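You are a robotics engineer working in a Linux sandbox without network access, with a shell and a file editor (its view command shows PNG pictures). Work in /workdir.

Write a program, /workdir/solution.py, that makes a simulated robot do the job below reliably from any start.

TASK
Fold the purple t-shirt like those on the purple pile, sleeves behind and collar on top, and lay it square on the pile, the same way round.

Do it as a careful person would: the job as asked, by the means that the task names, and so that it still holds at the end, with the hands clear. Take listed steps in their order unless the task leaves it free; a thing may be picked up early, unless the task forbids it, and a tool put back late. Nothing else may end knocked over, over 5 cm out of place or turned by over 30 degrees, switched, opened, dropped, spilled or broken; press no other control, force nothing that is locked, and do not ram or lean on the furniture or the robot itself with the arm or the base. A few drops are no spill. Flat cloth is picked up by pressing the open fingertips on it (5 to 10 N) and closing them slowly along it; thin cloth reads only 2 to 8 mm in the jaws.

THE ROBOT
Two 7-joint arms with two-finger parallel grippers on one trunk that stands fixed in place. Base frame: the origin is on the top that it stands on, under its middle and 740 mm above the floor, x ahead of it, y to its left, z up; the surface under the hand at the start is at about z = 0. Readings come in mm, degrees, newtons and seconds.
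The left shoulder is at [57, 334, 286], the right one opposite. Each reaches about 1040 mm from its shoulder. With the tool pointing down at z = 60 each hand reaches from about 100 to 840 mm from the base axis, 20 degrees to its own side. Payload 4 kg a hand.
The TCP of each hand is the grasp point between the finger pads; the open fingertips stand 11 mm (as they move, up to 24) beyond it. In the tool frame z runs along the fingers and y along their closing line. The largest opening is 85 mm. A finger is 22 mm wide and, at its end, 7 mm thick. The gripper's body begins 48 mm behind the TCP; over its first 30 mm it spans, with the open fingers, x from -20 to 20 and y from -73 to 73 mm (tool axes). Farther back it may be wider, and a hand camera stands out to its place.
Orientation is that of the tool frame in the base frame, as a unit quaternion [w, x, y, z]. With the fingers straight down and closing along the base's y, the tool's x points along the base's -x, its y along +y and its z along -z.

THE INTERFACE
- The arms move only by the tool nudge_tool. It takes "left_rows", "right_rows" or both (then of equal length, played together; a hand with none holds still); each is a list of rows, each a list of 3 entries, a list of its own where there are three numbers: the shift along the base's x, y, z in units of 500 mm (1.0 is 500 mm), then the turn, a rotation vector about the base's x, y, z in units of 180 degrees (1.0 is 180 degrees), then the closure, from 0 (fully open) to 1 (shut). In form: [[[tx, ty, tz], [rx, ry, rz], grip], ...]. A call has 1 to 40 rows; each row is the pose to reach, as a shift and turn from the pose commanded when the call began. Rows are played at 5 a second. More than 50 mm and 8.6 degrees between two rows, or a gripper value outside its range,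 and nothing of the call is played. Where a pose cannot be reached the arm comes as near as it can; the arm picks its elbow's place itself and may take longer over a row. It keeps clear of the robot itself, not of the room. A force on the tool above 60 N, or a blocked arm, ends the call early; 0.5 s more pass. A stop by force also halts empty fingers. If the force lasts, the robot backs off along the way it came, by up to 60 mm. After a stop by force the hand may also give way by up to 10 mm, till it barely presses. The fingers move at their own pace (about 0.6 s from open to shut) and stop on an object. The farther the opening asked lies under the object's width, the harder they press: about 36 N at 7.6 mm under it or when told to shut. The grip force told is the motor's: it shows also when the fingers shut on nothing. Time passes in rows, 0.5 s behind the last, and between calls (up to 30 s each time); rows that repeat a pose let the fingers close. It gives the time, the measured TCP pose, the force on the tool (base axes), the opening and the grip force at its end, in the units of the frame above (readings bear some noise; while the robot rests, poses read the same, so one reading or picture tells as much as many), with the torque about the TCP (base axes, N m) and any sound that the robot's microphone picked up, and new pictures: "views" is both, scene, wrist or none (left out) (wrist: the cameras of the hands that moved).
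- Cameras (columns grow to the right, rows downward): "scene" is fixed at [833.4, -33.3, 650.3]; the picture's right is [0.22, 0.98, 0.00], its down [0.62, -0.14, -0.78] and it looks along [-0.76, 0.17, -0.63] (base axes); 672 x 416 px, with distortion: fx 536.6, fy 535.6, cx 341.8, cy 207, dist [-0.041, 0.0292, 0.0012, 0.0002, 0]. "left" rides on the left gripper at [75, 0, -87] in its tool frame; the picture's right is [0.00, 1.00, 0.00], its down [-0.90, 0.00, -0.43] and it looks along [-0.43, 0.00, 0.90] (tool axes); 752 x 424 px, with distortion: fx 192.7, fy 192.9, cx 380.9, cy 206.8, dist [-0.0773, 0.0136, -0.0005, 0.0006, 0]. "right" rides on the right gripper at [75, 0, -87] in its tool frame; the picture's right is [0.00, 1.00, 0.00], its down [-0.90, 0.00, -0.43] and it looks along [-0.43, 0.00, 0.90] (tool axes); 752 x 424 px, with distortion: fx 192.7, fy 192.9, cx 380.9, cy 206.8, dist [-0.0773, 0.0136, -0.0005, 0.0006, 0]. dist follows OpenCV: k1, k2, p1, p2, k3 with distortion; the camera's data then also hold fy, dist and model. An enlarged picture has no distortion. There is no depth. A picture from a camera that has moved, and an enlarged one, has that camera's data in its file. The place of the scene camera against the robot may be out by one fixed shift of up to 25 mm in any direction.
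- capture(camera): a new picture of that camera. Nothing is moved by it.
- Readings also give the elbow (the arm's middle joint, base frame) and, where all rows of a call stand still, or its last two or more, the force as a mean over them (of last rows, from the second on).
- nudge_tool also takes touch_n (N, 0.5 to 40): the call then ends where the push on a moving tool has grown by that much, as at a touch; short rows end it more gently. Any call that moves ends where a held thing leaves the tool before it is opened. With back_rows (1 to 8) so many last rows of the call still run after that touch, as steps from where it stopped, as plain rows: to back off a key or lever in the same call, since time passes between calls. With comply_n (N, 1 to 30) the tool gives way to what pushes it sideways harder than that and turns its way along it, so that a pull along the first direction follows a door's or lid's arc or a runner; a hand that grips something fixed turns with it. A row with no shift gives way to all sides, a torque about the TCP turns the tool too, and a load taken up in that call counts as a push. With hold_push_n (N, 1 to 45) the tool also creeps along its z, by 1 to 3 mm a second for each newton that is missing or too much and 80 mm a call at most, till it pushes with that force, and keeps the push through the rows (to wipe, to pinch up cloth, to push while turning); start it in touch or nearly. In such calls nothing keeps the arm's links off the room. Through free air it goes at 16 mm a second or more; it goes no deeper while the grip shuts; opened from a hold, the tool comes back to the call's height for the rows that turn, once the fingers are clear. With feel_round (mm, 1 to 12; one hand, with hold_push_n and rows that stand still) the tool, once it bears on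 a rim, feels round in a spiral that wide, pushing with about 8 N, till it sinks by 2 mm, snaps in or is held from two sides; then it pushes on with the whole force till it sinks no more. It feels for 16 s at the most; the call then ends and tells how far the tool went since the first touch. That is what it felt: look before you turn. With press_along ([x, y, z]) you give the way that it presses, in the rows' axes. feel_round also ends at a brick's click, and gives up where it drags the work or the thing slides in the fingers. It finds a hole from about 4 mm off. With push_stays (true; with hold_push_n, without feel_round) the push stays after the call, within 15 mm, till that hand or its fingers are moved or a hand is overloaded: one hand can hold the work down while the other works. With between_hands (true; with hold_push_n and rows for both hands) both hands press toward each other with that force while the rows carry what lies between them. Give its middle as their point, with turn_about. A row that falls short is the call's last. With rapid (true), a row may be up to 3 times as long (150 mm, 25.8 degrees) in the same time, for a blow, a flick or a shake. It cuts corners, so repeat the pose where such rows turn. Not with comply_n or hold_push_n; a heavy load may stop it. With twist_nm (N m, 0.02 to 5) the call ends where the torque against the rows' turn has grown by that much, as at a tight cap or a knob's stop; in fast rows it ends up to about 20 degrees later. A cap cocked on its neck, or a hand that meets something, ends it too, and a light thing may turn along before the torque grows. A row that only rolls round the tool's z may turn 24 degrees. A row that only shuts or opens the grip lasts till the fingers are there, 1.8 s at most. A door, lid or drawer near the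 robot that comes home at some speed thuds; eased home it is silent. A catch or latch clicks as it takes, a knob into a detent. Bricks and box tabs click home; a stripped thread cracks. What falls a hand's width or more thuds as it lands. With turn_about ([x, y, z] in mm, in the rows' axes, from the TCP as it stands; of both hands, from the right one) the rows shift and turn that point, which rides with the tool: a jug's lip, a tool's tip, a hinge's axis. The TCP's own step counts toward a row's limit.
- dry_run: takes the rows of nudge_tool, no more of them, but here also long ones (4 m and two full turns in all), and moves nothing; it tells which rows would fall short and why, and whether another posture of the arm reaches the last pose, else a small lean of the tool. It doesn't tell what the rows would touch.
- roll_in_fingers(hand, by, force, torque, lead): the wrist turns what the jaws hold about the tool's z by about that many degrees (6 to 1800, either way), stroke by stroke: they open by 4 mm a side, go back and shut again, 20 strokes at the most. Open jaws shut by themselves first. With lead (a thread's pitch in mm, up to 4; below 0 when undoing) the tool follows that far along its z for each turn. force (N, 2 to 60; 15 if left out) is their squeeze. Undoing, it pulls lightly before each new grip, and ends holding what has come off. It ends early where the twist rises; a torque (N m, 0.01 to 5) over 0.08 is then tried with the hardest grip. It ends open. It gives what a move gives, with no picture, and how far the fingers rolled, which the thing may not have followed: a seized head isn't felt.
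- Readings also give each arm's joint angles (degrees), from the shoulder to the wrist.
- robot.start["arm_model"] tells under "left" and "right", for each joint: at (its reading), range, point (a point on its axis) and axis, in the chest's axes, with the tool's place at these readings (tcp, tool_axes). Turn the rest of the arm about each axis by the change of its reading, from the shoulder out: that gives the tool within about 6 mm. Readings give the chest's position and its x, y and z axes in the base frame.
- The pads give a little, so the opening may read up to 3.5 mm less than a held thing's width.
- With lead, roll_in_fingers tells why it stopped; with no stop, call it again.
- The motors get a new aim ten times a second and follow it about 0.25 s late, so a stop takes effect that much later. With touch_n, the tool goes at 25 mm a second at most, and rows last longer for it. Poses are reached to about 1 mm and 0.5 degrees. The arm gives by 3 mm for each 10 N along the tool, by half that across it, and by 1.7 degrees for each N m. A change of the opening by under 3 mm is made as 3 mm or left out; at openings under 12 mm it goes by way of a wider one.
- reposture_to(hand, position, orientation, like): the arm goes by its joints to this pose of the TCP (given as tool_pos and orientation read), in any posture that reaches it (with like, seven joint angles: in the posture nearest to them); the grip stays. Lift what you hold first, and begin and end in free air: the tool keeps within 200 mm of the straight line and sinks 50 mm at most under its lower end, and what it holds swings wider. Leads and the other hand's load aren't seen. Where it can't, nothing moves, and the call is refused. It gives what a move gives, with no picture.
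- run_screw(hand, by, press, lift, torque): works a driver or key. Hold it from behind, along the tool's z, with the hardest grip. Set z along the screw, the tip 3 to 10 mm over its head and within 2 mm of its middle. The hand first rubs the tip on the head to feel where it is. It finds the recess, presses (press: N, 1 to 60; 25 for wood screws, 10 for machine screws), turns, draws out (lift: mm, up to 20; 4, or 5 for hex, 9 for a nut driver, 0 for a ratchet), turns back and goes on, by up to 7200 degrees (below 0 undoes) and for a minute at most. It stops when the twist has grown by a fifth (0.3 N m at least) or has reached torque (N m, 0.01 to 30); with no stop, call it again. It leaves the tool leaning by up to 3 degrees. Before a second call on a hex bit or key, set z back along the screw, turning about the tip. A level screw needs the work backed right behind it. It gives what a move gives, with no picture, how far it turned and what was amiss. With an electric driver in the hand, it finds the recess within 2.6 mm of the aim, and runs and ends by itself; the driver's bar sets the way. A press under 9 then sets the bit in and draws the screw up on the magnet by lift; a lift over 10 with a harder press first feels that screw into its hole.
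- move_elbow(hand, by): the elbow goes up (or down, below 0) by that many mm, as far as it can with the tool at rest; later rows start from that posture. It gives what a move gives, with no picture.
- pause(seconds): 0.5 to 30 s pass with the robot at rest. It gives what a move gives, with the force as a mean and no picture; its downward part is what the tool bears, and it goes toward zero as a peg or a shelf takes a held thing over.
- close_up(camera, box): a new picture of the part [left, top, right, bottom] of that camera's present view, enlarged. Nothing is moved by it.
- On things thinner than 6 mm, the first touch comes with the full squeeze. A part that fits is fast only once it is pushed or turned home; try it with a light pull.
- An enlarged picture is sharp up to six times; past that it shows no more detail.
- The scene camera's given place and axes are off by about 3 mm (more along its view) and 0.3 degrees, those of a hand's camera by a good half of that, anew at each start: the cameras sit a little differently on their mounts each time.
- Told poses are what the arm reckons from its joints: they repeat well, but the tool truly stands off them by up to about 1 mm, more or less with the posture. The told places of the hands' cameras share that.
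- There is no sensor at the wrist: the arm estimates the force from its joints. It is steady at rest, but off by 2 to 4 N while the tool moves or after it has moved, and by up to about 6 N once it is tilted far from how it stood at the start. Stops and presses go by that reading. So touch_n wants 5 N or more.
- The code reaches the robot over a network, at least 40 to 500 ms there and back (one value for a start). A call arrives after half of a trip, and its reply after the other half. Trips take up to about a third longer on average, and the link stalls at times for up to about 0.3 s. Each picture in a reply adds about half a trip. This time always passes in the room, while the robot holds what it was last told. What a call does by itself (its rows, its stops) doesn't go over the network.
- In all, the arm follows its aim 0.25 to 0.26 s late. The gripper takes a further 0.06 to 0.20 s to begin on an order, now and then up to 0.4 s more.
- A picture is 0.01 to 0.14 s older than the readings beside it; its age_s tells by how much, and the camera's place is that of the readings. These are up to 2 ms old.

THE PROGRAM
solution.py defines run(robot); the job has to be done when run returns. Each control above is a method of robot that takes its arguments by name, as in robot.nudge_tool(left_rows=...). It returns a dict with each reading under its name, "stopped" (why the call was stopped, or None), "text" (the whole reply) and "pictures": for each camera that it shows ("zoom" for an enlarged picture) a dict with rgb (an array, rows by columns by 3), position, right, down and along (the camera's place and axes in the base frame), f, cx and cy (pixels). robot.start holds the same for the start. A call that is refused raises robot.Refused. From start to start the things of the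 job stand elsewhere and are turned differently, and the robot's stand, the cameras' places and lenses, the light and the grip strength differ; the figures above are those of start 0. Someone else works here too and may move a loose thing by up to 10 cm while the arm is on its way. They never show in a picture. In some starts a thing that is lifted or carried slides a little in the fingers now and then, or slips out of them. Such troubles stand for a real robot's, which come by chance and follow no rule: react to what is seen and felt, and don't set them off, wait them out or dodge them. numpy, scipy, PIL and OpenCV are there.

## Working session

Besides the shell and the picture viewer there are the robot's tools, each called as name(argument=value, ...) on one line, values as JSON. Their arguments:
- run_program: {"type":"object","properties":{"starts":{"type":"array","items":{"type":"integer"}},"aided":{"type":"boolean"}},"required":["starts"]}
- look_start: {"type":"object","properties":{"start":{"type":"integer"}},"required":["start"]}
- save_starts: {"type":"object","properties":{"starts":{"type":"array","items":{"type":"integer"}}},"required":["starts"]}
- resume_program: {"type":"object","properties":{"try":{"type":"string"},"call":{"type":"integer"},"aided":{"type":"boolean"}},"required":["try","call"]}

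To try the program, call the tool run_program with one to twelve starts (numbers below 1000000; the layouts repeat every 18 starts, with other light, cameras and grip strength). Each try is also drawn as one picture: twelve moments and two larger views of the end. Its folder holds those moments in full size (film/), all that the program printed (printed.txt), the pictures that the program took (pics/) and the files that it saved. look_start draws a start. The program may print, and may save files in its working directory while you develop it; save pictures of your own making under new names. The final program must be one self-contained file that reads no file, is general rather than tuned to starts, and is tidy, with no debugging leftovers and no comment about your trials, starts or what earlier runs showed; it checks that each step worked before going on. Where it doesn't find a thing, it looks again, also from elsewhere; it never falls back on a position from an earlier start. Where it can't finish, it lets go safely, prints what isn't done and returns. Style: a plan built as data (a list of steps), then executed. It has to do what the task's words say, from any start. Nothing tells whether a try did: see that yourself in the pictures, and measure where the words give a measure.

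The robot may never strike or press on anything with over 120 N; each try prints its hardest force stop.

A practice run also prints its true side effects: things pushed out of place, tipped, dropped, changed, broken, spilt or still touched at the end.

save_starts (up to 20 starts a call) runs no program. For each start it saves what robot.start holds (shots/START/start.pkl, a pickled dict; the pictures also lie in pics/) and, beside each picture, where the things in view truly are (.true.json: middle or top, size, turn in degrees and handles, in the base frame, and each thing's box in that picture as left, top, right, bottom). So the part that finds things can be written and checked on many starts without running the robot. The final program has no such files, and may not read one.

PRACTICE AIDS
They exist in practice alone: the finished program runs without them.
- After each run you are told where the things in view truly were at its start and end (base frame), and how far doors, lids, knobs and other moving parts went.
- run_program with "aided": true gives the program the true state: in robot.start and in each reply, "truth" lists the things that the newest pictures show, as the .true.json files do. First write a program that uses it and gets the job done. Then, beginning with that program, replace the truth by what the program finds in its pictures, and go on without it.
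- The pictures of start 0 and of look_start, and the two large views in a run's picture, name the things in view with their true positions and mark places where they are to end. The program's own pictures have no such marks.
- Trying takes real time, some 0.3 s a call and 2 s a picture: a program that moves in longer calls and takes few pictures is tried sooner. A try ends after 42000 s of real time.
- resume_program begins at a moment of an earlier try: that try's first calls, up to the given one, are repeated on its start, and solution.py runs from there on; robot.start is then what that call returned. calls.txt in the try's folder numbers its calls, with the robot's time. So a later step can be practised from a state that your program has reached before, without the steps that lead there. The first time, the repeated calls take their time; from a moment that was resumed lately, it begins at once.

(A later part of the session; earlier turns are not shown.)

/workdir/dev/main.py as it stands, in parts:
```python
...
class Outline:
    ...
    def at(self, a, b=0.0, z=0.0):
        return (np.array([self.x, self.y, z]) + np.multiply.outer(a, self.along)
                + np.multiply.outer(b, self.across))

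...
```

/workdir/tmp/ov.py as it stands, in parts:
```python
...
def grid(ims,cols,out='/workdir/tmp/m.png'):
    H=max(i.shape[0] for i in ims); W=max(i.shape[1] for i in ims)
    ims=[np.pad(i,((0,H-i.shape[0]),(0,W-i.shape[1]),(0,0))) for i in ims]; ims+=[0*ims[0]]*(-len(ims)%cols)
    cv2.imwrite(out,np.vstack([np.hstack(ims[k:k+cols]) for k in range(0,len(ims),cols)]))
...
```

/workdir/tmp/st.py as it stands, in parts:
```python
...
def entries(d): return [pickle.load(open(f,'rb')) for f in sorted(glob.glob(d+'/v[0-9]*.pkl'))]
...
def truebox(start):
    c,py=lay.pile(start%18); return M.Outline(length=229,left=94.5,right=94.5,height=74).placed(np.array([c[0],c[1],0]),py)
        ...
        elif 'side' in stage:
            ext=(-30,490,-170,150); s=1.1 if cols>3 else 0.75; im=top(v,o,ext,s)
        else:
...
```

View /workdir/tmp/m1.png

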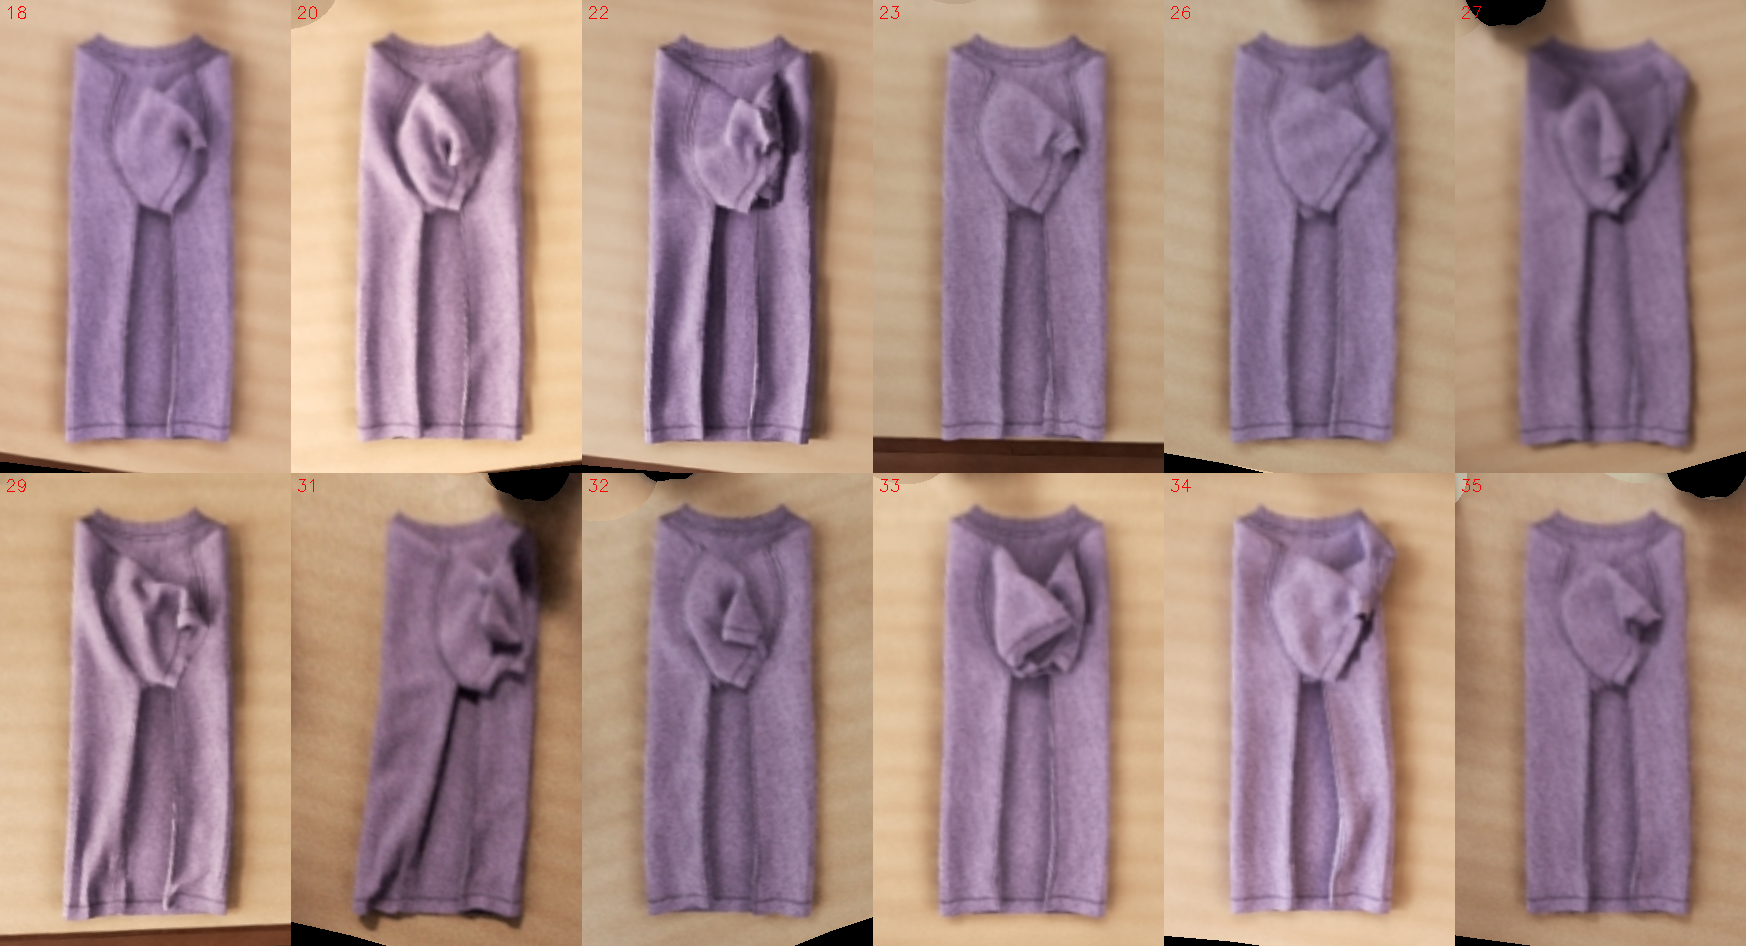

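View /workdir/tmp/m.png

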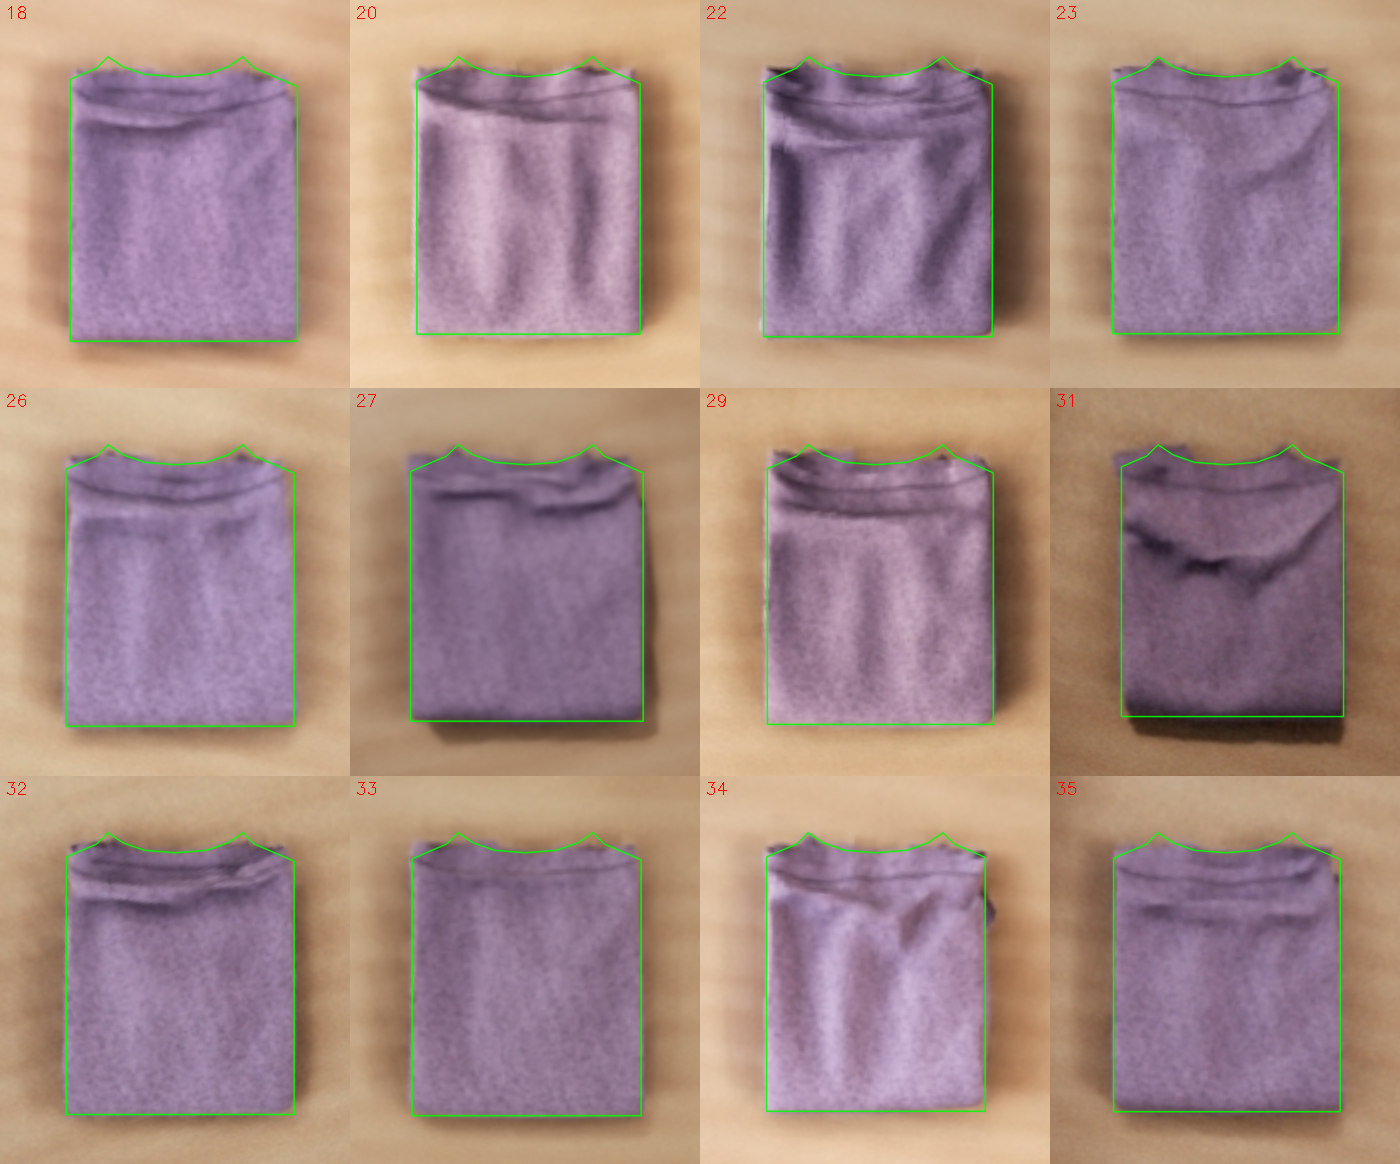

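```bash
cd /workdir && sed -i "s/ext=(-30,490,-170,150); s=1.1/ext=(-30,490,-170,150) if 'right' in stage else (-30,490,-190,130); s=1.1/" tmp/st.py && python tmp/st.py 009 "check_side\('left" 6; for s in 31 34 27 26; do echo == $s; awk '/fold_side/{f=1} /fold_in_half/{f=0} f' runs/009_start$s/log.txt | grep -v "85\] err\|, 280, \|views\|check" | cut -c1-215 | sed 's/| pile.*//'; done
```

```text
== 31
116 fold_side('left',)
156   play 11  t 48.1 late 0.6  l [168, 177, 49, 194, 4, 23, 34] err [-0.3, 0.3, -0.4] op 34.1 F [2, 1, 1] r [452, 171, 45, -166, 4, 0, 34] err [-0.2, 0.4, 0.8] op 33.5 F [0, 0, 1]
225   play 1  t 50.2 late 1.9  l [168, 180, 8, 194, 4, 25, 34] err [-0.2, 0.2, 0.2] op 34.1 F [0, 0, 0] r [452, 168, 3, -166, 4, 0, 34] err [0.4, -0.4, 1.4] op 33.5 F [1, 0, -1]
366   play 8 {'hold_push_n': 8} t 52.4 late 0.6  l [171, 165, 8, 194, 4, 25, 0] err [-2.6, -0.4, -1.7] op 1.6 F [-1, 3, 7] r [456, 154, 3, -166, 4, 0, 0] err [0.5, 2.3, -0.9] op 2.5 F [0, 3, 8]
567   play 8  t 55.7 late 1.7  l [206, 23, 95, 194, 4, 0, 0] err [0.8, 0.1, -2.5] op 1.6 F [-1, 3, 0] r [467, 105, 37, -166, 4, 0, 0] err [-0.0, -2.7, -5.6] op 2.5 F [0, 2, -1]
680   play 6  t 57.5 late 0.6  l [228, -66, 12, 194, 4, 0, 0] err [-0.7, -0.3, -0.5] op 1.6 F [0, 3, 2] r [475, 76, 12, -166, 4, 0, 0] err [-0.4, 0.7, -0.5] op 2.5 F [1, -1, 1]
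782   play 7  t 59.5 late 0.6  l [241, -120, 80, 194, 4, 0, 28] err [0.3, -0.2, 0.1] op 27.9 F [0, 1, 0] r [488, 21, 80, -166, 4, 0, 28] err [-0.4, -0.5, -0.4] op 28.5 F [1, 0, -1]
782   => shirt x=72.6 y=-84.0 heading=13.8 length=450.6 left=95.5 height=4.0 
811   => shirt x=74.8 y=-77.3 heading=14.5 length=450.6 left=87.3 height=4.0 
811 fold_side('right',)
837   play 10  t 76.5 late 0.6  r [283, -262, 45, -165, -4, 2, 34] err [-0.0, -0.5, -0.0] op 33.5 F [1, 1, 2] l [529, -122, 45, 195, -4, 0, 34] err [-0.5, -1.0, 0.4] op 34.1 F [0, 1, 1]
878   play 1  t 78.5 late 1.8  r [284, -266, 4, -165, -4, 4, 34] err [0.3, 0.1, -0.3] op 33.5 F [2, 0, 2] l [529, -122, 3, 195, -4, 0, 34] err [-0.6, -1.4, 1.9] op 34.1 F [1, 0, 0]
1017   play 8 {'hold_push_n': 8} t 80.6 late 0.5  r [280, -251, 4, -165, -4, 4, 0] err [0.1, -0.6, -1.7] op 1.9 F [2, -2, 6] l [525, -108, 3, 195, -4, 0, 0] err [0.5, -3.6, -1.1] op 2.5 F [0, 0, 7]
1205   play 8  t 83.7 late 1.5  r [243, -108, 99, -166, -4, 0, 0] err [-0.4, -0.1, -2.7] op 1.9 F [1, 0, 0] l [512, -56, 39, 194, -4, 0, 0] err [-1.7, 3.2, -8.3] op 2.5 F [0, 2, 1]
1293   play 6  t 85.5 late 0.6  r [220, -18, 18, -166, -4, 0, 0] err [0.1, -0.7, 0.5] op 1.9 F [2, 0, 2] l [504, -25, 12, 194, -4, 0, 0] err [-0.0, 0.4, 0.1] op 2.5 F [-2, 2, 0]
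1391   play 7  t 87.6 late 0.7  r [206, 36, 86, -166, -4, 0, 28] err [0.5, 0.0, 0.4] op 27.9 F [1, 1, 0] l [490, 30, 80, 194, -4, 0, 28] err [0.2, 0.3, 0.6] op 27.9 F [0, 1, 0]
1391   => shirt x=74.8 y=-77.3 heading=14.5 length=450.6 left=87.3 right=95.5 height=4.0 
1440   => shirt x=69.8 y=-45.5 heading=10.5 length=450.6 left=79.2 right=92.5 height=4.0 
== 34
130 fold_side('left',)
178   play 12  t 54.7 late 1.2  l [226, 250, 48, 187, 4, 14, 34] err [-0.6, 0.1, 0.4] op 34.4 F [1, 0, 2] r [504, 208, 45, -173, 4, -1, 34] err [0.1, 0.8, 0.2] op 34.0 F [2, 0, 0]
214   play 1  t 57.4 late 2.5  l [226, 246, 6, 187, 4, 16, 34] err [-0.4, 0.2, -0.1] op 34.4 F [0, 2, 2] r [504, 210, 3, -173, 4, 0, 34] err [-0.4, 0.3, -1.9] op 34.0 F [0, -1, -1]
397   play 8 {'hold_push_n': 8} t 60.0 late 1.0  l [228, 232, 6, 187, 4, 16, 0] err [-1.3, -0.4, -1.7] op 2.2 F [-1, 5, 7] r [505, 195, 3, -173, 4, 0, 0] err [1.2, 2.9, -1.8] op 2.2 F [2, 2, 7]
589   play 8  t 62.7 late 1.1  l [244, 93, 91, 187, 4, 0, 0] err [0.4, -0.1, -1.2] op 2.2 F [1, 0, 0] r [512, 140, 41, -173, 4, 0, 0] err [-1.3, -3.3, -6.5] op 2.2 F [0, 0, 0]
731   play 6  t 64.8 late 0.9  l [255, 6, 12, 187, 4, 0, 0] err [-0.1, -0.3, -1.5] op 2.2 F [1, 0, 2] r [516, 106, 12, -173, 4, 0, 0] err [0.2, -0.6, -0.1] op 2.2 F [2, 1, 1]
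868   play 7  t 68.0 late 1.8  l [261, -49, 80, 187, 4, 0, 28] err [-0.1, 0.5, -1.6] op 27.8 F [1, -1, 2] r [522, 50, 80, -173, 4, 0, 28] err [0.3, 0.7, -0.6] op 27.8 F [1, 0, 0]
868   => shirt x=99.0 y=2.6 heading=6.7 length=448.1 left=94.7 height=4.0 
902   => shirt x=100.4 y=12.8 heading=6.7 length=448.1 left=83.6 height=4.0 
902 fold_side('right',)
932   play 9  t 88.1 late 1.0  r [281, -199, 45, -173, -4, 0, 34] err [-1.1, -0.5, 0.5] op 34.4 F [2, 0, 3] l [542, -93, 45, 187, -4, 0, 34] err [-0.8, -0.3, 0.3] op 34.4 F [2, 1, 1]
990   play 1  t 91.4 late 3.1  r [281, -200, 3, -173, -4, 1, 34] err [-0.7, -0.6, 0.2] op 34.4 F [1, 0, 0] l [542, -98, 3, 187, -4, 0, 34] err [-0.6, -0.5, 0.9] op 34.4 F [1, -1, 2]
1117   play 8 {'hold_push_n': 8} t 94.0 late 1.0  r [280, -185, 3, -173, -4, 1, 0] err [-0.6, -0.6, -1.6] op 1.9 F [3, -3, 9] l [541, -83, 3, 187, -4, 0, 0] err [0.5, -2.3, -1.0] op 2.2 F [1, -2, 8]
1372   play 8  t 97.4 late 1.8  r [263, -40, 98, -173, -4, 0, 0] err [-0.5, 0.4, -2.2] op 1.9 F [0, 0, 1] l [534, -24, 43, 187, -4, 0, 0] err [-1.7, 2.6, -6.7] op 2.2 F [1, 1, 1]
1490   play 6  t 99.5 late 0.9  r [252, 51, 18, -173, -4, 0, 0] err [-0.6, -0.1, -2.6] op 1.9 F [1, 0, 2] l [529, 12, 12, 187, -4, 0, 0] err [0.2, -0.1, 1.0] op 2.2 F [2, 1, 2]
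1558   play 7  t 101.9 late 1.0  r [245, 107, 86, -173, -4, 0, 28] err [-0.3, 0.9, 0.8] op 28.1 F [1, 0, 1] l [523, 68, 80, 187, -4, 0, 28] err [0.4, -0.1, 1.0] op 27.8 F [0, 0, 1]
1558   => shirt x=100.4 y=12.8 heading=6.7 length=448.1 left=83.6 right=94.7 height=4.0 
1590   => shirt x=106.5 y=12.2 heading=6.7 length=448.1 left=81.7 right=90.8 height=4.0 
== 27
131 fold_side('left',)
171   play 10  t 48.6 late 1.0  l [289, 274, 45, 165, 4, 1, 34] err [0.3, 0.6, -0.1] op 34.0 F [-3, -2, 3] r [534, 130, 45, -195, 4, 0, 34] err [-0.4, 0.7, -0.0] op 33.7 F [0, 0, 1]
248   play 1  t 51.0 late 2.2  l [287, 268, 4, 165, 4, 3, 34] err [0.1, 1.0, -0.2] op 34.0 F [-2, -2, 3] r [534, 129, 3, -195, 4, 0, 34] err [0.5, 1.5, 2.1] op 33.7 F [1, 0, -1]
394   play 8 {'hold_push_n': 8} t 53.3 late 0.7  l [283, 253, 4, 165, 4, 3, 0] err [0.8, 1.2, -1.2] op 2.3 F [0, 2, 7] r [530, 116, 5, -195, 4, 0, 0] err [0.2, 2.2, -2.9] op 2.3 F [0, 1, 7]
632   play 8  t 56.5 late 1.6  l [248, 122, 89, 165, 4, 0, 0] err [-0.9, -0.8, -2.7] op 2.3 F [-4, 0, 3] r [516, 65, 38, -195, 4, 0, 0] err [-1.0, -3.3, -8.1] op 2.3 F [0, 0, 0]
771   play 6  t 58.5 late 0.8  l [225, 40, 12, 165, 4, 0, 0] err [0.4, -0.2, 0.4] op 2.3 F [0, -1, 3] r [508, 35, 12, -195, 4, 0, 0] err [0.0, -0.4, 0.1] op 2.3 F [-1, -1, 0]
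868   play 7  t 60.8 late 0.9  l [211, -14, 80, 165, 4, 0, 28] err [-0.1, 0.4, 0.6] op 28.4 F [-1, 0, 0] r [493, -19, 80, -195, 4, 0, 28] err [0.1, -0.5, 0.5] op 28.4 F [0, -1, 0]
868   => shirt x=78.7 y=91.7 heading=-15.3 length=451.3 left=95.5 height=4.0 
900   => shirt x=83.8 y=98.8 heading=-15.2 length=451.3 left=91.5 height=4.0 
900 fold_side('right',)
928   play 11  t 78.1 late 0.7  r [173, -165, 49, -195, -4, 21, 34] err [0.2, -1.0, 0.4] op 33.7 F [1, -1, 0] l [457, -165, 45, 165, -4, 0, 34] err [-1.1, -0.7, -0.3] op 33.7 F [2, 0, 2]
980   play 1  t 80.5 late 2.2  r [172, -167, 7, -195, -4, 24, 34] err [-0.4, -0.6, 0.7] op 33.7 F [1, -1, 0] l [455, -171, 3, 165, -4, 0, 34] err [-0.1, -0.2, 1.1] op 33.7 F [0, -2, 1]
1117   play 8 {'hold_push_n': 8} t 82.9 late 0.8  r [176, -153, 7, -195, -4, 24, 0] err [-2.6, -0.0, -1.6] op 2.0 F [1, -4, 7] l [459, -156, 3, 165, -4, 0, 0] err [0.2, -3.4, -0.8] op 2.6 F [-3, -4, 8]
1329   play 8  t 86.3 late 1.8  r [214, -12, 98, -195, -4, 0, 0] err [0.7, 0.6, -2.3] op 2.0 F [0, 0, -1] l [475, -99, 43, 165, -4, 0, 0] err [-0.9, 3.5, -7.3] op 2.6 F [-2, -1, 2]
1428   play 6  t 88.3 late 0.8  r [238, 77, 18, -195, -4, 0, 0] err [-0.3, -0.0, -0.5] op 2.0 F [-1, -2, 0] l [484, -64, 12, 165, -4, 0, 0] err [-0.1, 0.4, 0.9] op 2.6 F [-1, -2, 2]
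1519   play 7  t 90.5 late 0.8  r [253, 131, 86, -195, -4, 0, 28] err [0.1, 0.4, 0.4] op 28.1 F [-1, -1, 0] l [499, -10, 80, 165, -4, 0, 28] err [-0.2, -0.1, 1.8] op 28.1 F [-1, 0, 1]
1519   => shirt x=83.8 y=98.8 heading=-15.2 length=451.3 left=91.5 right=95.5 height=4.0 
1559   => shirt x=88.7 y=92.3 heading=-15.2 length=451.3 left=91.7 right=90.0 height=4.0 
== 26
126 fold_side('left',)
171   play 12  t 53.0 late 1.1  l [201, 260, 49, 191, 4, 20, 34] err [-0.4, 0.8, -0.5] op 34.0 F [1, -1, 0] r [484, 240, 46, -169, 4, -4, 34] err [-0.4, -0.1, 1.1] op 34.0 F [-1, 0, 1]
235   play 1  t 55.6 late 2.4  l [201, 257, 7, 191, 4, 22, 34] err [-0.3, 0.2, -0.1] op 34.0 F [-1, 0, 0] r [484, 241, 4, -169, 4, -3, 34] err [0.2, -0.2, 1.6] op 34.0 F [0, 2, 1]
382   play 8 {'hold_push_n': 8} t 57.9 late 0.7  l [204, 242, 7, 191, 4, 22, 0] err [-2.1, -0.0, -1.5] op 1.7 F [-2, 2, 8] r [487, 227, 4, -169, 4, -3, 0] err [1.1, 1.4, -1.2] op 2.1 F [-1, 3, 6]
676   play 8  t 61.4 late 1.9  l [231, 105, 91, 192, 4, 0, 0] err [-0.4, -0.0, -2.5] op 1.7 F [0, 0, 0] r [497, 173, 40, -169, 4, 0, 0] err [-1.0, -1.6, -5.2] op 2.1 F [-1, 3, 2]
790   play 6  t 63.3 late 0.7  l [248, 19, 12, 192, 4, 0, 0] err [0.9, -0.3, 0.4] op 1.7 F [0, 0, 0] r [504, 141, 12, -169, 4, 0, 0] err [0.6, 0.3, -0.0] op 2.1 F [-2, 1, 2]
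893   play 7  t 65.6 late 0.9  l [259, -36, 80, 192, 4, 0, 28] err [0.8, -0.3, 0.9] op 27.5 F [-1, 0, 0] r [514, 86, 80, -169, 4, 0, 28] err [0.7, 0.0, -0.0] op 27.9 F [0, 0, 2]
893   => shirt x=93.4 y=3.0 heading=11.2 length=451.0 left=95.4 height=4.0 
922   => shirt x=94.2 y=9.4 heading=11.5 length=451.0 left=90.1 height=4.0 
922 fold_side('right',)
950   play 9  t 83.4 late 0.7  r [292, -186, 45, -168, -4, 0, 34] err [0.1, 0.4, -1.2] op 33.6 F [0, 0, 2] l [546, -59, 45, 192, -4, 0, 34] err [-0.2, -1.0, -0.8] op 34.4 F [-1, 0, -1]
1013   play 1  t 86.0 late 2.4  r [292, -186, 3, -168, -4, 0, 34] err [0.2, 0.6, -0.5] op 33.6 F [0, 1, 3] l [546, -60, 3, 192, -4, 0, 34] err [-0.4, -0.9, 1.1] op 34.4 F [0, 0, 0]
1164   play 8 {'hold_push_n': 8} t 88.3 late 0.7  r [289, -172, 3, -168, -4, 0, 0] err [0.8, 0.4, -1.2] op 2.3 F [0, -1, 6] l [543, -46, 3, 192, -4, 0, 0] err [0.7, -3.0, -0.4] op 3.1 F [0, -2, 7]
1347   play 8  t 91.5 late 1.6  r [261, -31, 97, -168, -4, 0, 0] err [-0.9, 0.0, -2.0] op 2.3 F [-1, 0, 1] l [532, 8, 40, 192, -4, 0, 0] err [-0.8, 2.2, -6.3] op 3.1 F [1, -2, 0]
1442   play 6  t 93.4 late 0.7  r [243, 58, 18, -168, -4, 0, 0] err [-0.8, 0.7, -1.6] op 2.3 F [-1, 0, 2] l [526, 41, 12, 192, -4, 0, 0] err [-0.4, 0.7, -0.1] op 3.1 F [-1, 0, 1]
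1517   play 7  t 96.4 late 1.6  r [231, 112, 86, -168, -4, 0, 28] err [-1.3, 0.2, -3.7] op 27.5 F [1, -1, -2] l [515, 96, 80, 192, -4, 0, 28] err [-0.8, -0.1, -0.8] op 27.9 F [0, 0, 0]
1517   => shirt x=94.2 y=9.4 heading=11.5 length=451.0 left=90.1 right=95.4 height=4.0 
1545   => shirt x=101.1 y=4.0 heading=11.3 length=451.0 left=93.3 right=86.8 height=4.0 
```

View /workdir/tmp/m.png

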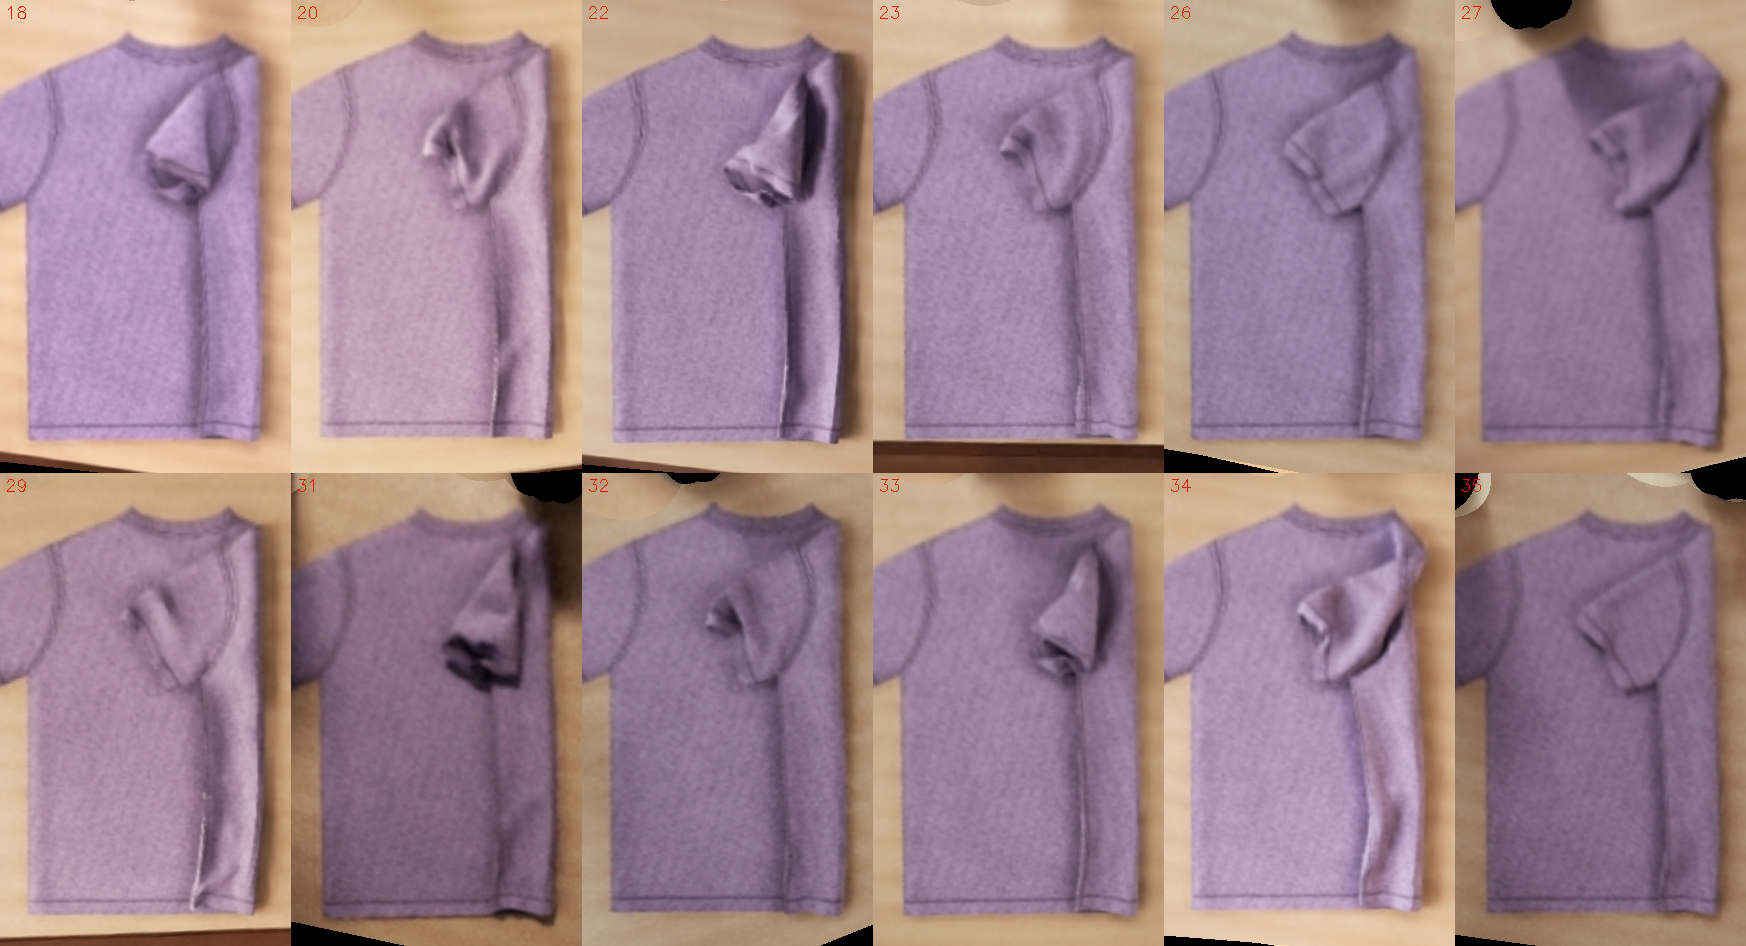

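```bash
cd /workdir && python - <<'E'
import sys; sys.path.insert(0,'tmp')
from st import *
for s in (31,33,26,34):
    for e in entries(f'runs/009_start{s}')[:11]:
        T=[t for r in e[5] if r for t in (r if isinstance(r,list) else r.get('things',[])) if t['name']=='purple t-shirt']
        if T and ('check' in e[2] or 'find' in e[2]):
            t=T[0]; print(s,e[2],{k:v for k,v in t.items() if k not in('name','box')})
ims=[]
for s,f in ((33,4),(33,5),(22,4),(22,5),(22,6),(18,4),(18,5),(31,5)):
    fs=sorted(glob.glob(f'runs/009_start{s}/film/*')); im=cv2.imread(fs[f]); ims.append(cv2.resize(im[60:400,150:550],None,fx=1.1,fy=1.1,interpolation=cv2.INTER_CUBIC))
grid(ims,4)
E
```

```text
31 find_shirt {'centre': [284.0, -33.0, 2.0], 'corners': [[112.0, 184.0, 3.0], [233.0, -306.0, 3.0], [549.0, -140.0, 2.0], [469.0, 184.0, 2.0]], 'top_z': 8.0, 'own_corners': [[469.0, 184.0, 2.0], [549.0, -140.0, 2.0], [233.0, -306.0, 3.0], [112.0, 184.0, 3.0]], 'lies_open': 1.0, 'neck': [87.0, -82.0, 2.0]}
31 check_side('left',) {'centre': [295.0, -55.0, 5.0], 'corners': [[74.0, 2.0, 4.0], [239.0, -301.0, 2.0], [552.0, -130.0, 2.0], [487.0, 115.0, 12.0]], 'top_z': 37.0, 'own_corners': [[496.0, 56.0, 15.0], [552.0, -130.0, 2.0], [239.0, -301.0, 2.0], [231.0, -27.0, 27.0]], 'lies_open': 0.8, 'neck': [91.0, -78.0, 2.0]}
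31 check_side('right',) {'centre': [289.0, -10.0, 8.0], 'corners': [[79.0, 17.0, 3.0], [96.0, -130.0, 2.0], [531.0, -64.0, 12.0], [492.0, 112.0, 12.0]], 'top_z': 48.0, 'own_corners': [[500.0, 53.0, 15.0], [517.0, -12.0, 11.0], [209.0, 9.0, 48.0], [232.0, 22.0, 18.0]], 'lies_open': 0.5, 'neck': [97.0, -74.0, 2.0]}
31 check_packet {'centre': [420.0, 10.0, 14.0], 'corners': [[294.0, 61.0, 14.0], [333.0, -111.0, 22.0], [529.0, -56.0, 8.0], [495.0, 108.0, 17.0]], 'top_z': 41.0, 'own_corners': [[305.0, 14.0, 6.0], [311.0, -63.0, 8.0], [410.0, 45.0, 26.0], [452.0, 58.0, 16.0]], 'lies_open': 0.26, 'neck': [317.0, -32.0, 2.0]}
31 check_turn {'centre': [450.0, 10.0, 13.0], 'corners': [[351.0, -58.0, 19.0], [554.0, -77.0, 10.0], [569.0, 90.0, 24.0], [369.0, 106.0, 9.0]], 'top_z': 39.0, 'own_corners': [[560.0, -25.0, 6.0], [572.0, 38.0, 7.0], [447.0, -28.0, 24.0], [406.0, -24.0, 16.0]], 'lies_open': 0.25, 'neck': [560.0, 16.0, 2.0]}
33 find_shirt {'centre': [303.0, 41.0, 2.0], 'corners': [[181.0, -208.0, 3.0], [529.0, -132.0, 2.0], [539.0, 201.0, 2.0], [196.0, 297.0, 3.0]], 'top_z': 9.0, 'own_corners': [[539.0, 201.0, 2.0], [529.0, -132.0, 2.0], [181.0, -208.0, 3.0], [196.0, 297.0, 3.0]], 'lies_open': 1.0, 'neck': [100.0, 47.0, 2.0]}
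33 check_side('left',) {'centre': [306.0, 18.0, 5.0], 'corners': [[109.0, 134.0, 3.0], [185.0, -203.0, 2.0], [534.0, -124.0, 2.0], [538.0, 131.0, 10.0]], 'top_z': 43.0, 'own_corners': [[530.0, 69.0, 17.0], [534.0, -124.0, 2.0], [185.0, -203.0, 2.0], [240.0, 46.0, 28.0]], 'lies_open': 0.8, 'neck': [104.0, 52.0, 2.0]}
33 check_side('right',) {'centre': [311.0, 48.0, 8.0], 'corners': [[108.0, -31.0, 10.0], [536.0, -49.0, 13.0], [542.0, 127.0, 10.0], [112.0, 131.0, 3.0]], 'top_z': 43.0, 'own_corners': [[533.0, 64.0, 17.0], [532.0, 17.0, 17.0], [235.0, 84.0, 41.0], [241.0, 63.0, 20.0]], 'lies_open': 0.52, 'neck': [107.0, 49.0, 2.0]}
33 check_packet {'centre': [408.0, 46.0, 14.0], 'corners': [[288.0, -38.0, 27.0], [500.0, -48.0, 7.0], [503.0, 130.0, 23.0], [292.0, 133.0, 13.0]], 'top_z': 40.0, 'own_corners': [[291.0, 80.0, 2.0], [287.0, 17.0, 2.0], [413.0, 81.0, 22.0], [433.0, 57.0, 19.0]], 'lies_open': 0.26, 'neck': [301.0, 44.0, 2.0]}
33 check_turn {'centre': [450.0, 13.0, 13.0], 'corners': [[357.0, -70.0, 25.0], [567.0, -75.0, 10.0], [568.0, 94.0, 27.0], [360.0, 107.0, 10.0]], 'top_z': 36.0, 'own_corners': [[568.0, -23.0, 2.0], [569.0, 37.0, 2.0], [444.0, -21.0, 21.0], [425.0, 1.0, 19.0]], 'lies_open': 0.26, 'neck': [556.0, 14.0, 2.0]}
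26 find_shirt {'centre': [306.0, 45.0, 2.0], 'corners': [[143.0, 270.0, 3.0], [243.0, -225.0, 3.0], [566.0, -72.0, 2.0], [500.0, 254.0, 2.0]], 'top_z': 9.0, 'own_corners': [[500.0, 254.0, 2.0], [566.0, -72.0, 2.0], [243.0, -225.0, 3.0], [143.0, 270.0, 3.0]], 'lies_open': 1.0, 'neck': [107.0, 5.0, 2.0]}
26 check_side('left',) {'centre': [315.0, 20.0, 4.0], 'corners': [[97.0, 91.0, 6.0], [246.0, -220.0, 2.0], [567.0, -66.0, 2.0], [515.0, 182.0, 11.0]], 'top_z': 20.0, 'own_corners': [[521.0, 120.0, 16.0], [567.0, -66.0, 2.0], [246.0, -220.0, 2.0], [228.0, -22.0, 15.0]], 'lies_open': 0.8, 'neck': [110.0, 10.0, 2.0]}
26 check_side('right',) {'centre': [312.0, 49.0, 7.0], 'corners': [[101.0, 86.0, 5.0], [132.0, -73.0, 10.0], [554.0, 10.0, 14.0], [519.0, 178.0, 11.0]], 'top_z': 24.0, 'own_corners': [[525.0, 116.0, 16.0], [535.0, 74.0, 18.0], [198.0, 91.0, 24.0], [231.0, -18.0, 13.0]], 'lies_open': 0.53, 'neck': [114.0, 5.0, 2.0]}
26 check_packet {'centre': [411.0, 70.0, 13.0], 'corners': [[284.0, 126.0, 19.0], [318.0, -35.0, 28.0], [522.0, 2.0, 18.0], [485.0, 176.0, 7.0]], 'top_z': 38.0, 'own_corners': [[290.0, 79.0, 4.0], [302.0, 16.0, 5.0], [388.0, 132.0, 17.0], [420.0, 21.0, 11.0]], 'lies_open': 0.26, 'neck': [304.0, 46.0, 2.0]}
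34 find_shirt {'centre': [317.0, 29.0, 2.0], 'corners': [[173.0, 267.0, 3.0], [232.0, -235.0, 3.0], [566.0, -109.0, 2.0], [527.0, 222.0, 2.0]], 'top_z': 8.0, 'own_corners': [[527.0, 222.0, 2.0], [566.0, -109.0, 2.0], [232.0, -235.0, 3.0], [173.0, 267.0, 3.0]], 'lies_open': 1.0, 'neck': [116.0, 6.0, 2.0]}
34 check_side('left',) {'centre': [325.0, 4.0, 5.0], 'corners': [[104.0, 68.0, 3.0], [235.0, -229.0, 2.0], [569.0, -103.0, 2.0], [537.0, 147.0, 12.0]], 'top_z': 29.0, 'own_corners': [[538.0, 85.0, 15.0], [569.0, -103.0, 2.0], [235.0, -229.0, 2.0], [224.0, -13.0, 24.0]], 'lies_open': 0.78, 'neck': [120.0, 13.0, 2.0]}
34 check_side('right',) {'centre': [325.0, 35.0, 8.0], 'corners': [[107.0, 61.0, 3.0], [136.0, -72.0, 10.0], [562.0, -25.0, 13.0], [542.0, 144.0, 12.0]], 'top_z': 40.0, 'own_corners': [[542.0, 83.0, 16.0], [549.0, 39.0, 16.0], [217.0, 82.0, 37.0], [227.0, -7.0, 16.0]], 'lies_open': 0.5, 'neck': [124.0, 7.0, 2.0]}
34 check_packet {'centre': [419.0, 49.0, 14.0], 'corners': [[303.0, 121.0, 16.0], [321.0, -49.0, 25.0], [525.0, -29.0, 15.0], [500.0, 135.0, 22.0]], 'top_z': 40.0, 'own_corners': [[304.0, 69.0, 5.0], [311.0, 10.0, 5.0], [397.0, 107.0, 27.0], [411.0, 18.0, 12.0]], 'lies_open': 0.26, 'neck': [310.0, 36.0, 2.0]}
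34 check_turn {'centre': [443.0, 7.0, 13.0], 'corners': [[350.0, -60.0, 17.0], [545.0, -85.0, 16.0], [557.0, 81.0, 22.0], [356.0, 103.0, 17.0]], 'top_z': 40.0, 'own_corners': [[552.0, -36.0, 5.0], [552.0, 18.0, 5.0], [455.0, -52.0, 26.0], [455.0, 33.0, 7.0]], 'lies_open': 0.25, 'neck': [552.0, -4.0, 2.0]}
```

View /workdir/tmp/m.png

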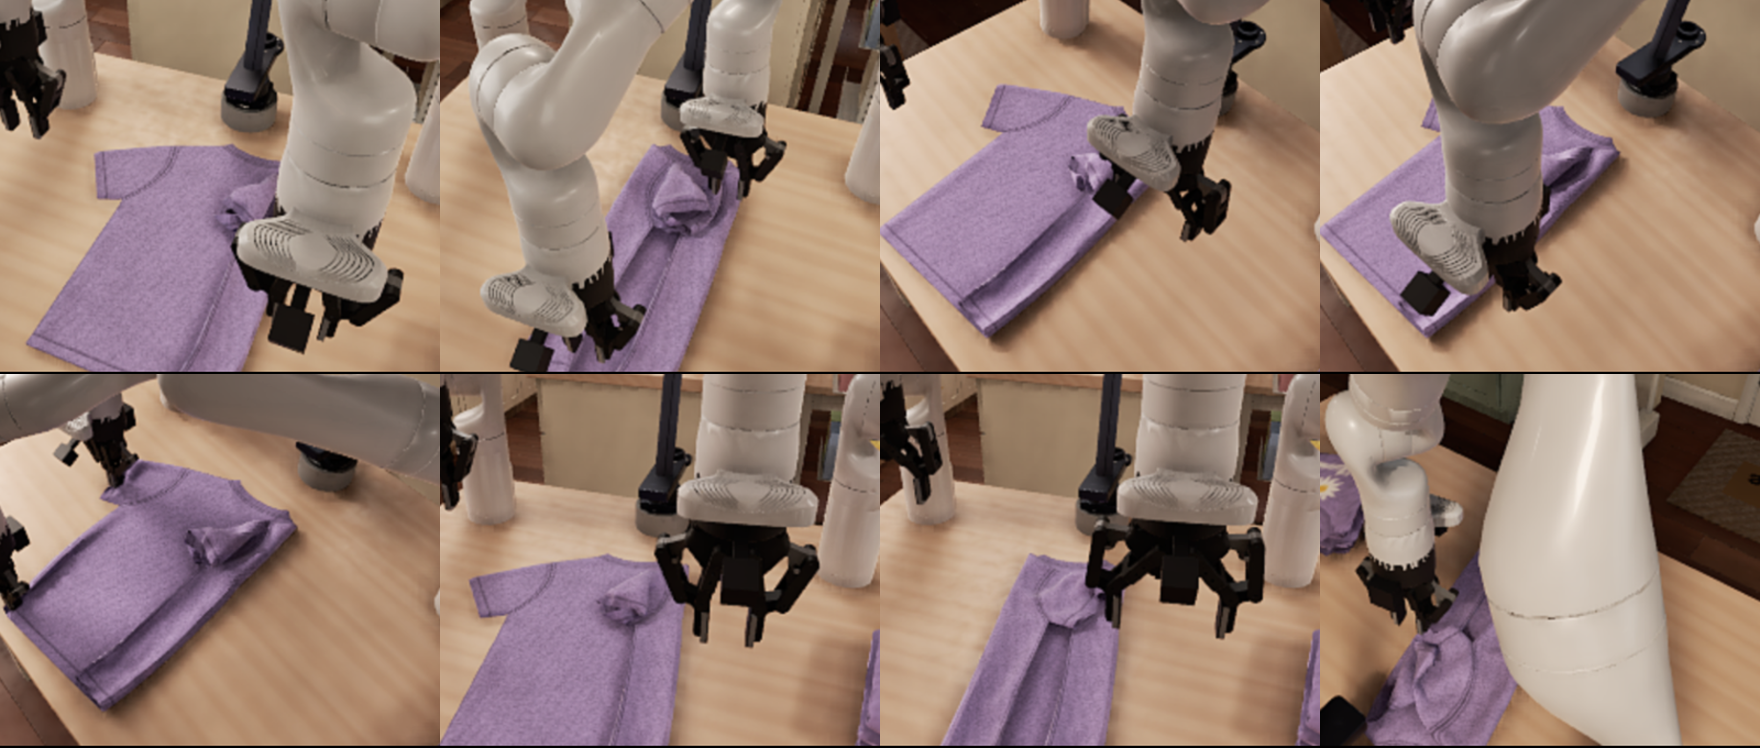

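```bash
cd /workdir && cat > tmp/tz.py <<'E'
import sys; sys.path.insert(0,'/workdir/tmp')
from st import *
def shirt(e):
    T=[t for r in e[5] if r for t in r if t['name']=='purple t-shirt']; return T[0] if T else None
if __name__=='__main__':
  for d in sorted(glob.glob(f'/workdir/runs/{sys.argv[1]}_start*')):
    n=int(d.split('start')[-1]); E=entries(d); out=[int(shirt(e)['top_z']) for e in E if 'check' in e[2] and shirt(e)]
    ops=re.findall(r"play 8 \{'hold.*?op ([\d.]+).*?op ([\d.]+)",open(d+'/log.txt').read())
    s=''
    if 'laid' in E[-1][2] and shirt(E[-1]):
        t=shirt(E[-1]); o=truebox(n); f=lambda p:[int(round((np.array(p)-o.at(0))@o.along)),int(round((np.array(p)-o.at(0))@o.across))]
        s=f"corners {sorted(f(p)+[int(p[2])] for p in t['corners'])} neck {f(t['neck'])} mid {f(t['centre'])}"
    print(n,out,' '.join('/'.join(o) for o in ops),s)
E
python tmp/tz.py 009
```

```text
18 [36, 41, 38, 37, 98] 2.2/4.0 2.5/2.9 4.0/3.6 7.6/7.6 corners [[47, 89, 79], [50, -99, 74], [245, -88, 81], [245, 85, 82]] neck [40, -9] mid [151, -5]
20 [31, 46, 38, 37, 98] 2.3/4.4 2.3/3.6 4.8/4.4 7.1/7.6 corners [[45, 84, 72], [55, -106, 64], [240, -94, 91], [242, 75, 74]] neck [38, -8] mid [149, -8]
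22 [40, 46, 36] 1.7/4.1 2.4/2.9 3.6/4.3 
23 [29, 29, 41] 1.9/2.4 2.4/4.1 4.1/5.5 
26 [20, 24, 38] 1.7/2.1 2.3/3.1 4.4/3.6 
27 [27, 47, 36, 35, 96] 2.3/2.3 2.0/2.6 3.6/3.6 7.6/7.6 corners [[37, 85, 73], [48, -103, 69], [236, -87, 88], [243, 82, 73]] neck [34, 3] mid [144, -2]
29 [20, 36, 33] 2.4/2.4 2.4/2.4 7.6/4.8 
31 [37, 48, 41, 39, 101] 1.6/2.5 1.9/2.5 3.7/4.0 7.1/8.1 corners [[40, -90, 76], [40, 91, 66], [230, 69, 82], [241, -86, 78]] neck [29, 0] mid [148, -12]
32 [32, 38, 36, 36, 96] 2.7/3.5 2.0/2.7 5.1/3.9 8.2/6.6 corners [[27, 81, 85], [52, -114, 58], [235, 81, 88], [239, -79, 83]] neck [27, -7] mid [138, -5]
33 [43, 43, 40, 36, 101] 1.7/4.1 1.7/2.9 4.1/4.1 7.5/7.5 corners [[49, 86, 71], [63, -105, 61], [245, 81, 67], [252, -88, 92]] neck [45, -9] mid [159, -7]
34 [29, 40, 40, 40, 102] 2.2/2.2 1.9/2.2 4.1/4.1 6.7/7.8 corners [[28, 66, 79], [60, -111, 64], [235, 81, 87], [246, -77, 83]] neck [35, -22] mid [147, -8]
35 [19, 35, 35] 2.0/2.8 2.0/4.0 4.8/4.0 
```

```bash
cd /workdir && python tmp/st.py 009 check_turn 4; ls runs/005_start12 | head -20; cat runs/005_start12/printed.txt | tail -30 | cut -c1-250
```

```text
calls.txt
film
film.png
pics
printed.txt
solution.py
     left p=[390.1, 80.5, 31.2] cmd=[390.1  80.5  31.2] F=[-3.5, 1.4, 9.4] open=8.1 gf=14.5 q=[54.1, 36.8, 17.1, 121.3, -14.0, 15.6, -116.8]
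     right p=[388.0, -73.3, 31.5] cmd=[388.  -73.3  31.5] F=[-2.2, -0.8, 9.4] open=7.2 gf=16.3 q=[26.5, 35.9, -9.3, 128.7, 42.1, -0.8, 14.9]
      drift left [ 0.4  1.5 -4.8]
      drift right [ 0.2 -0.3 -4. ]
[97.7 / 1363] lift stop=None
     left p=[489.3, 81.6, 273.6] cmd=[489.3  81.6 273.6] F=[-1.1, -0.5, -1.9] open=7.5 gf=14.0 q=[45.7, 28.1, 25.9, 77.7, -12.1, 77.0, -108.7]
     right p=[486.1, -78.0, 273.7] cmd=[486.1 -78.  273.7] F=[1.1, 0.6, -1.2] open=6.9 gf=14.9 q=[-9.5, 31.8, -52.5, 84.5, 14.8, 66.5, 47.2]
[101.0 / 1467] swing1 stop=None
     left p=[332.7, 338.0, 295.6] cmd=[333.4 338.7 295.4] F=[-0.1, -1.1, -0.7] open=7.5 gf=13.4 q=[34.8, -5.1, 33.8, 112.9, 3.2, 71.5, -100.6]
     right p=[356.3, 182.4, 293.7] cmd=[356.2 182.5 294.7] F=[0.8, 0.6, 0.9] open=6.9 gf=15.1 q=[32.1, 39.8, -47.8, 65.2, 22.4, 73.4, 24.7]
      drift right [ 0.8 -1.3  0.3]
[104.7 / 1608] swing2 stop=None
     left p=[123.0, 522.1, 295.8] cmd=[122.9 522.5 295.4] F=[0.1, -1.5, -1.0] open=7.5 gf=13.3 q=[20.0, -37.4, 47.6, 121.5, 27.1, 86.4, -86.0]
     right p=[164.6, 368.7, 295.0] cmd=[164.6 368.7 295. ] F=[2.1, 0.4, 0.5] open=6.9 gf=14.4 q=[69.5, 54.6, -40.7, 30.5, 28.8, 86.9, 15.5]
      drift left [-0.5  0.5  1.4]
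[108.8 / 1955] lay1 stop=None
     left p=[254.9, 558.5, 202.9] cmd=[254.9 558.5 202.9] F=[-0.9, 1.1, -0.9] open=7.5 gf=13.0 q=[-5.9, 23.1, 47.7, 109.3, -5.4, 70.0, -49.1]
     right p=[292.2, 400.3, 199.6] cmd=[293.5 399.8 200. ] F=[3.6, -0.3, -0.1] open=6.9 gf=15.1 q=[53.9, 67.6, -49.3, 27.5, 23.0, 75.8, 27.4]
[110.7 / 2136] lay2 stop=None
     left p=[350.4, 583.0, 96.6] cmd=[350.7 583.5  97.7] F=[-0.8, -1.5, -0.4] open=7.5 gf=13.3 q=[-11.6, 54.1, 39.4, 84.0, -13.4, 82.6, -53.2]
     right p=[382.2, 419.8, 97.3] cmd=[383.5 419.6  96.7] F=[2.6, -0.2, -0.2] open=6.9 gf=15.3 q=[45.1, 79.0, -52.3, 28.7, 17.9, 60.2, 33.6]
      drift left [ 0.8 -0.8 -1.5]
      drift right [ 0.3  0.  -1.7]
[113.5 / 2252] release stop=None
     left p=[390.1, 593.0, 191.2] cmd=[390.1 593.  191.2] F=[0.1, 1.8, -0.9] open=36.3 gf=0.0 q=[-12.5, 50.4, 40.2, 69.6, -10.9, 99.3, -54.5]
     right p=[420.5, 428.0, 189.0] cmd=[420.5 428.  189. ] F=[2.3, 0.0, -0.8] open=36.0 gf=0.1 q=[44.2, 73.1, -51.8, 26.1, 16.7, 60.7, 32.3]
      drift right [-0.9  1.2  1.2]
[117.4 / 2279] look stop=None
     left p=[298.4, 388.4, 330.2] cmd=[298.9 387.4 330. ] F=[-0.4, 1.8, -0.2] open=85.2 gf=0.1 q=[27.4, -11.8, 33.2, 110.9, 6.5, 79.0, -101.1]
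     right p=[449.1, -98.8, 251.2] cmd=[449.1 -98.8 251.2] F=[0.3, -0.1, 0.0] open=85.2 gf=0.0 q=[-1.3, 30.8, -50.6, 87.8, 24.3, 72.9, 37.6]
```

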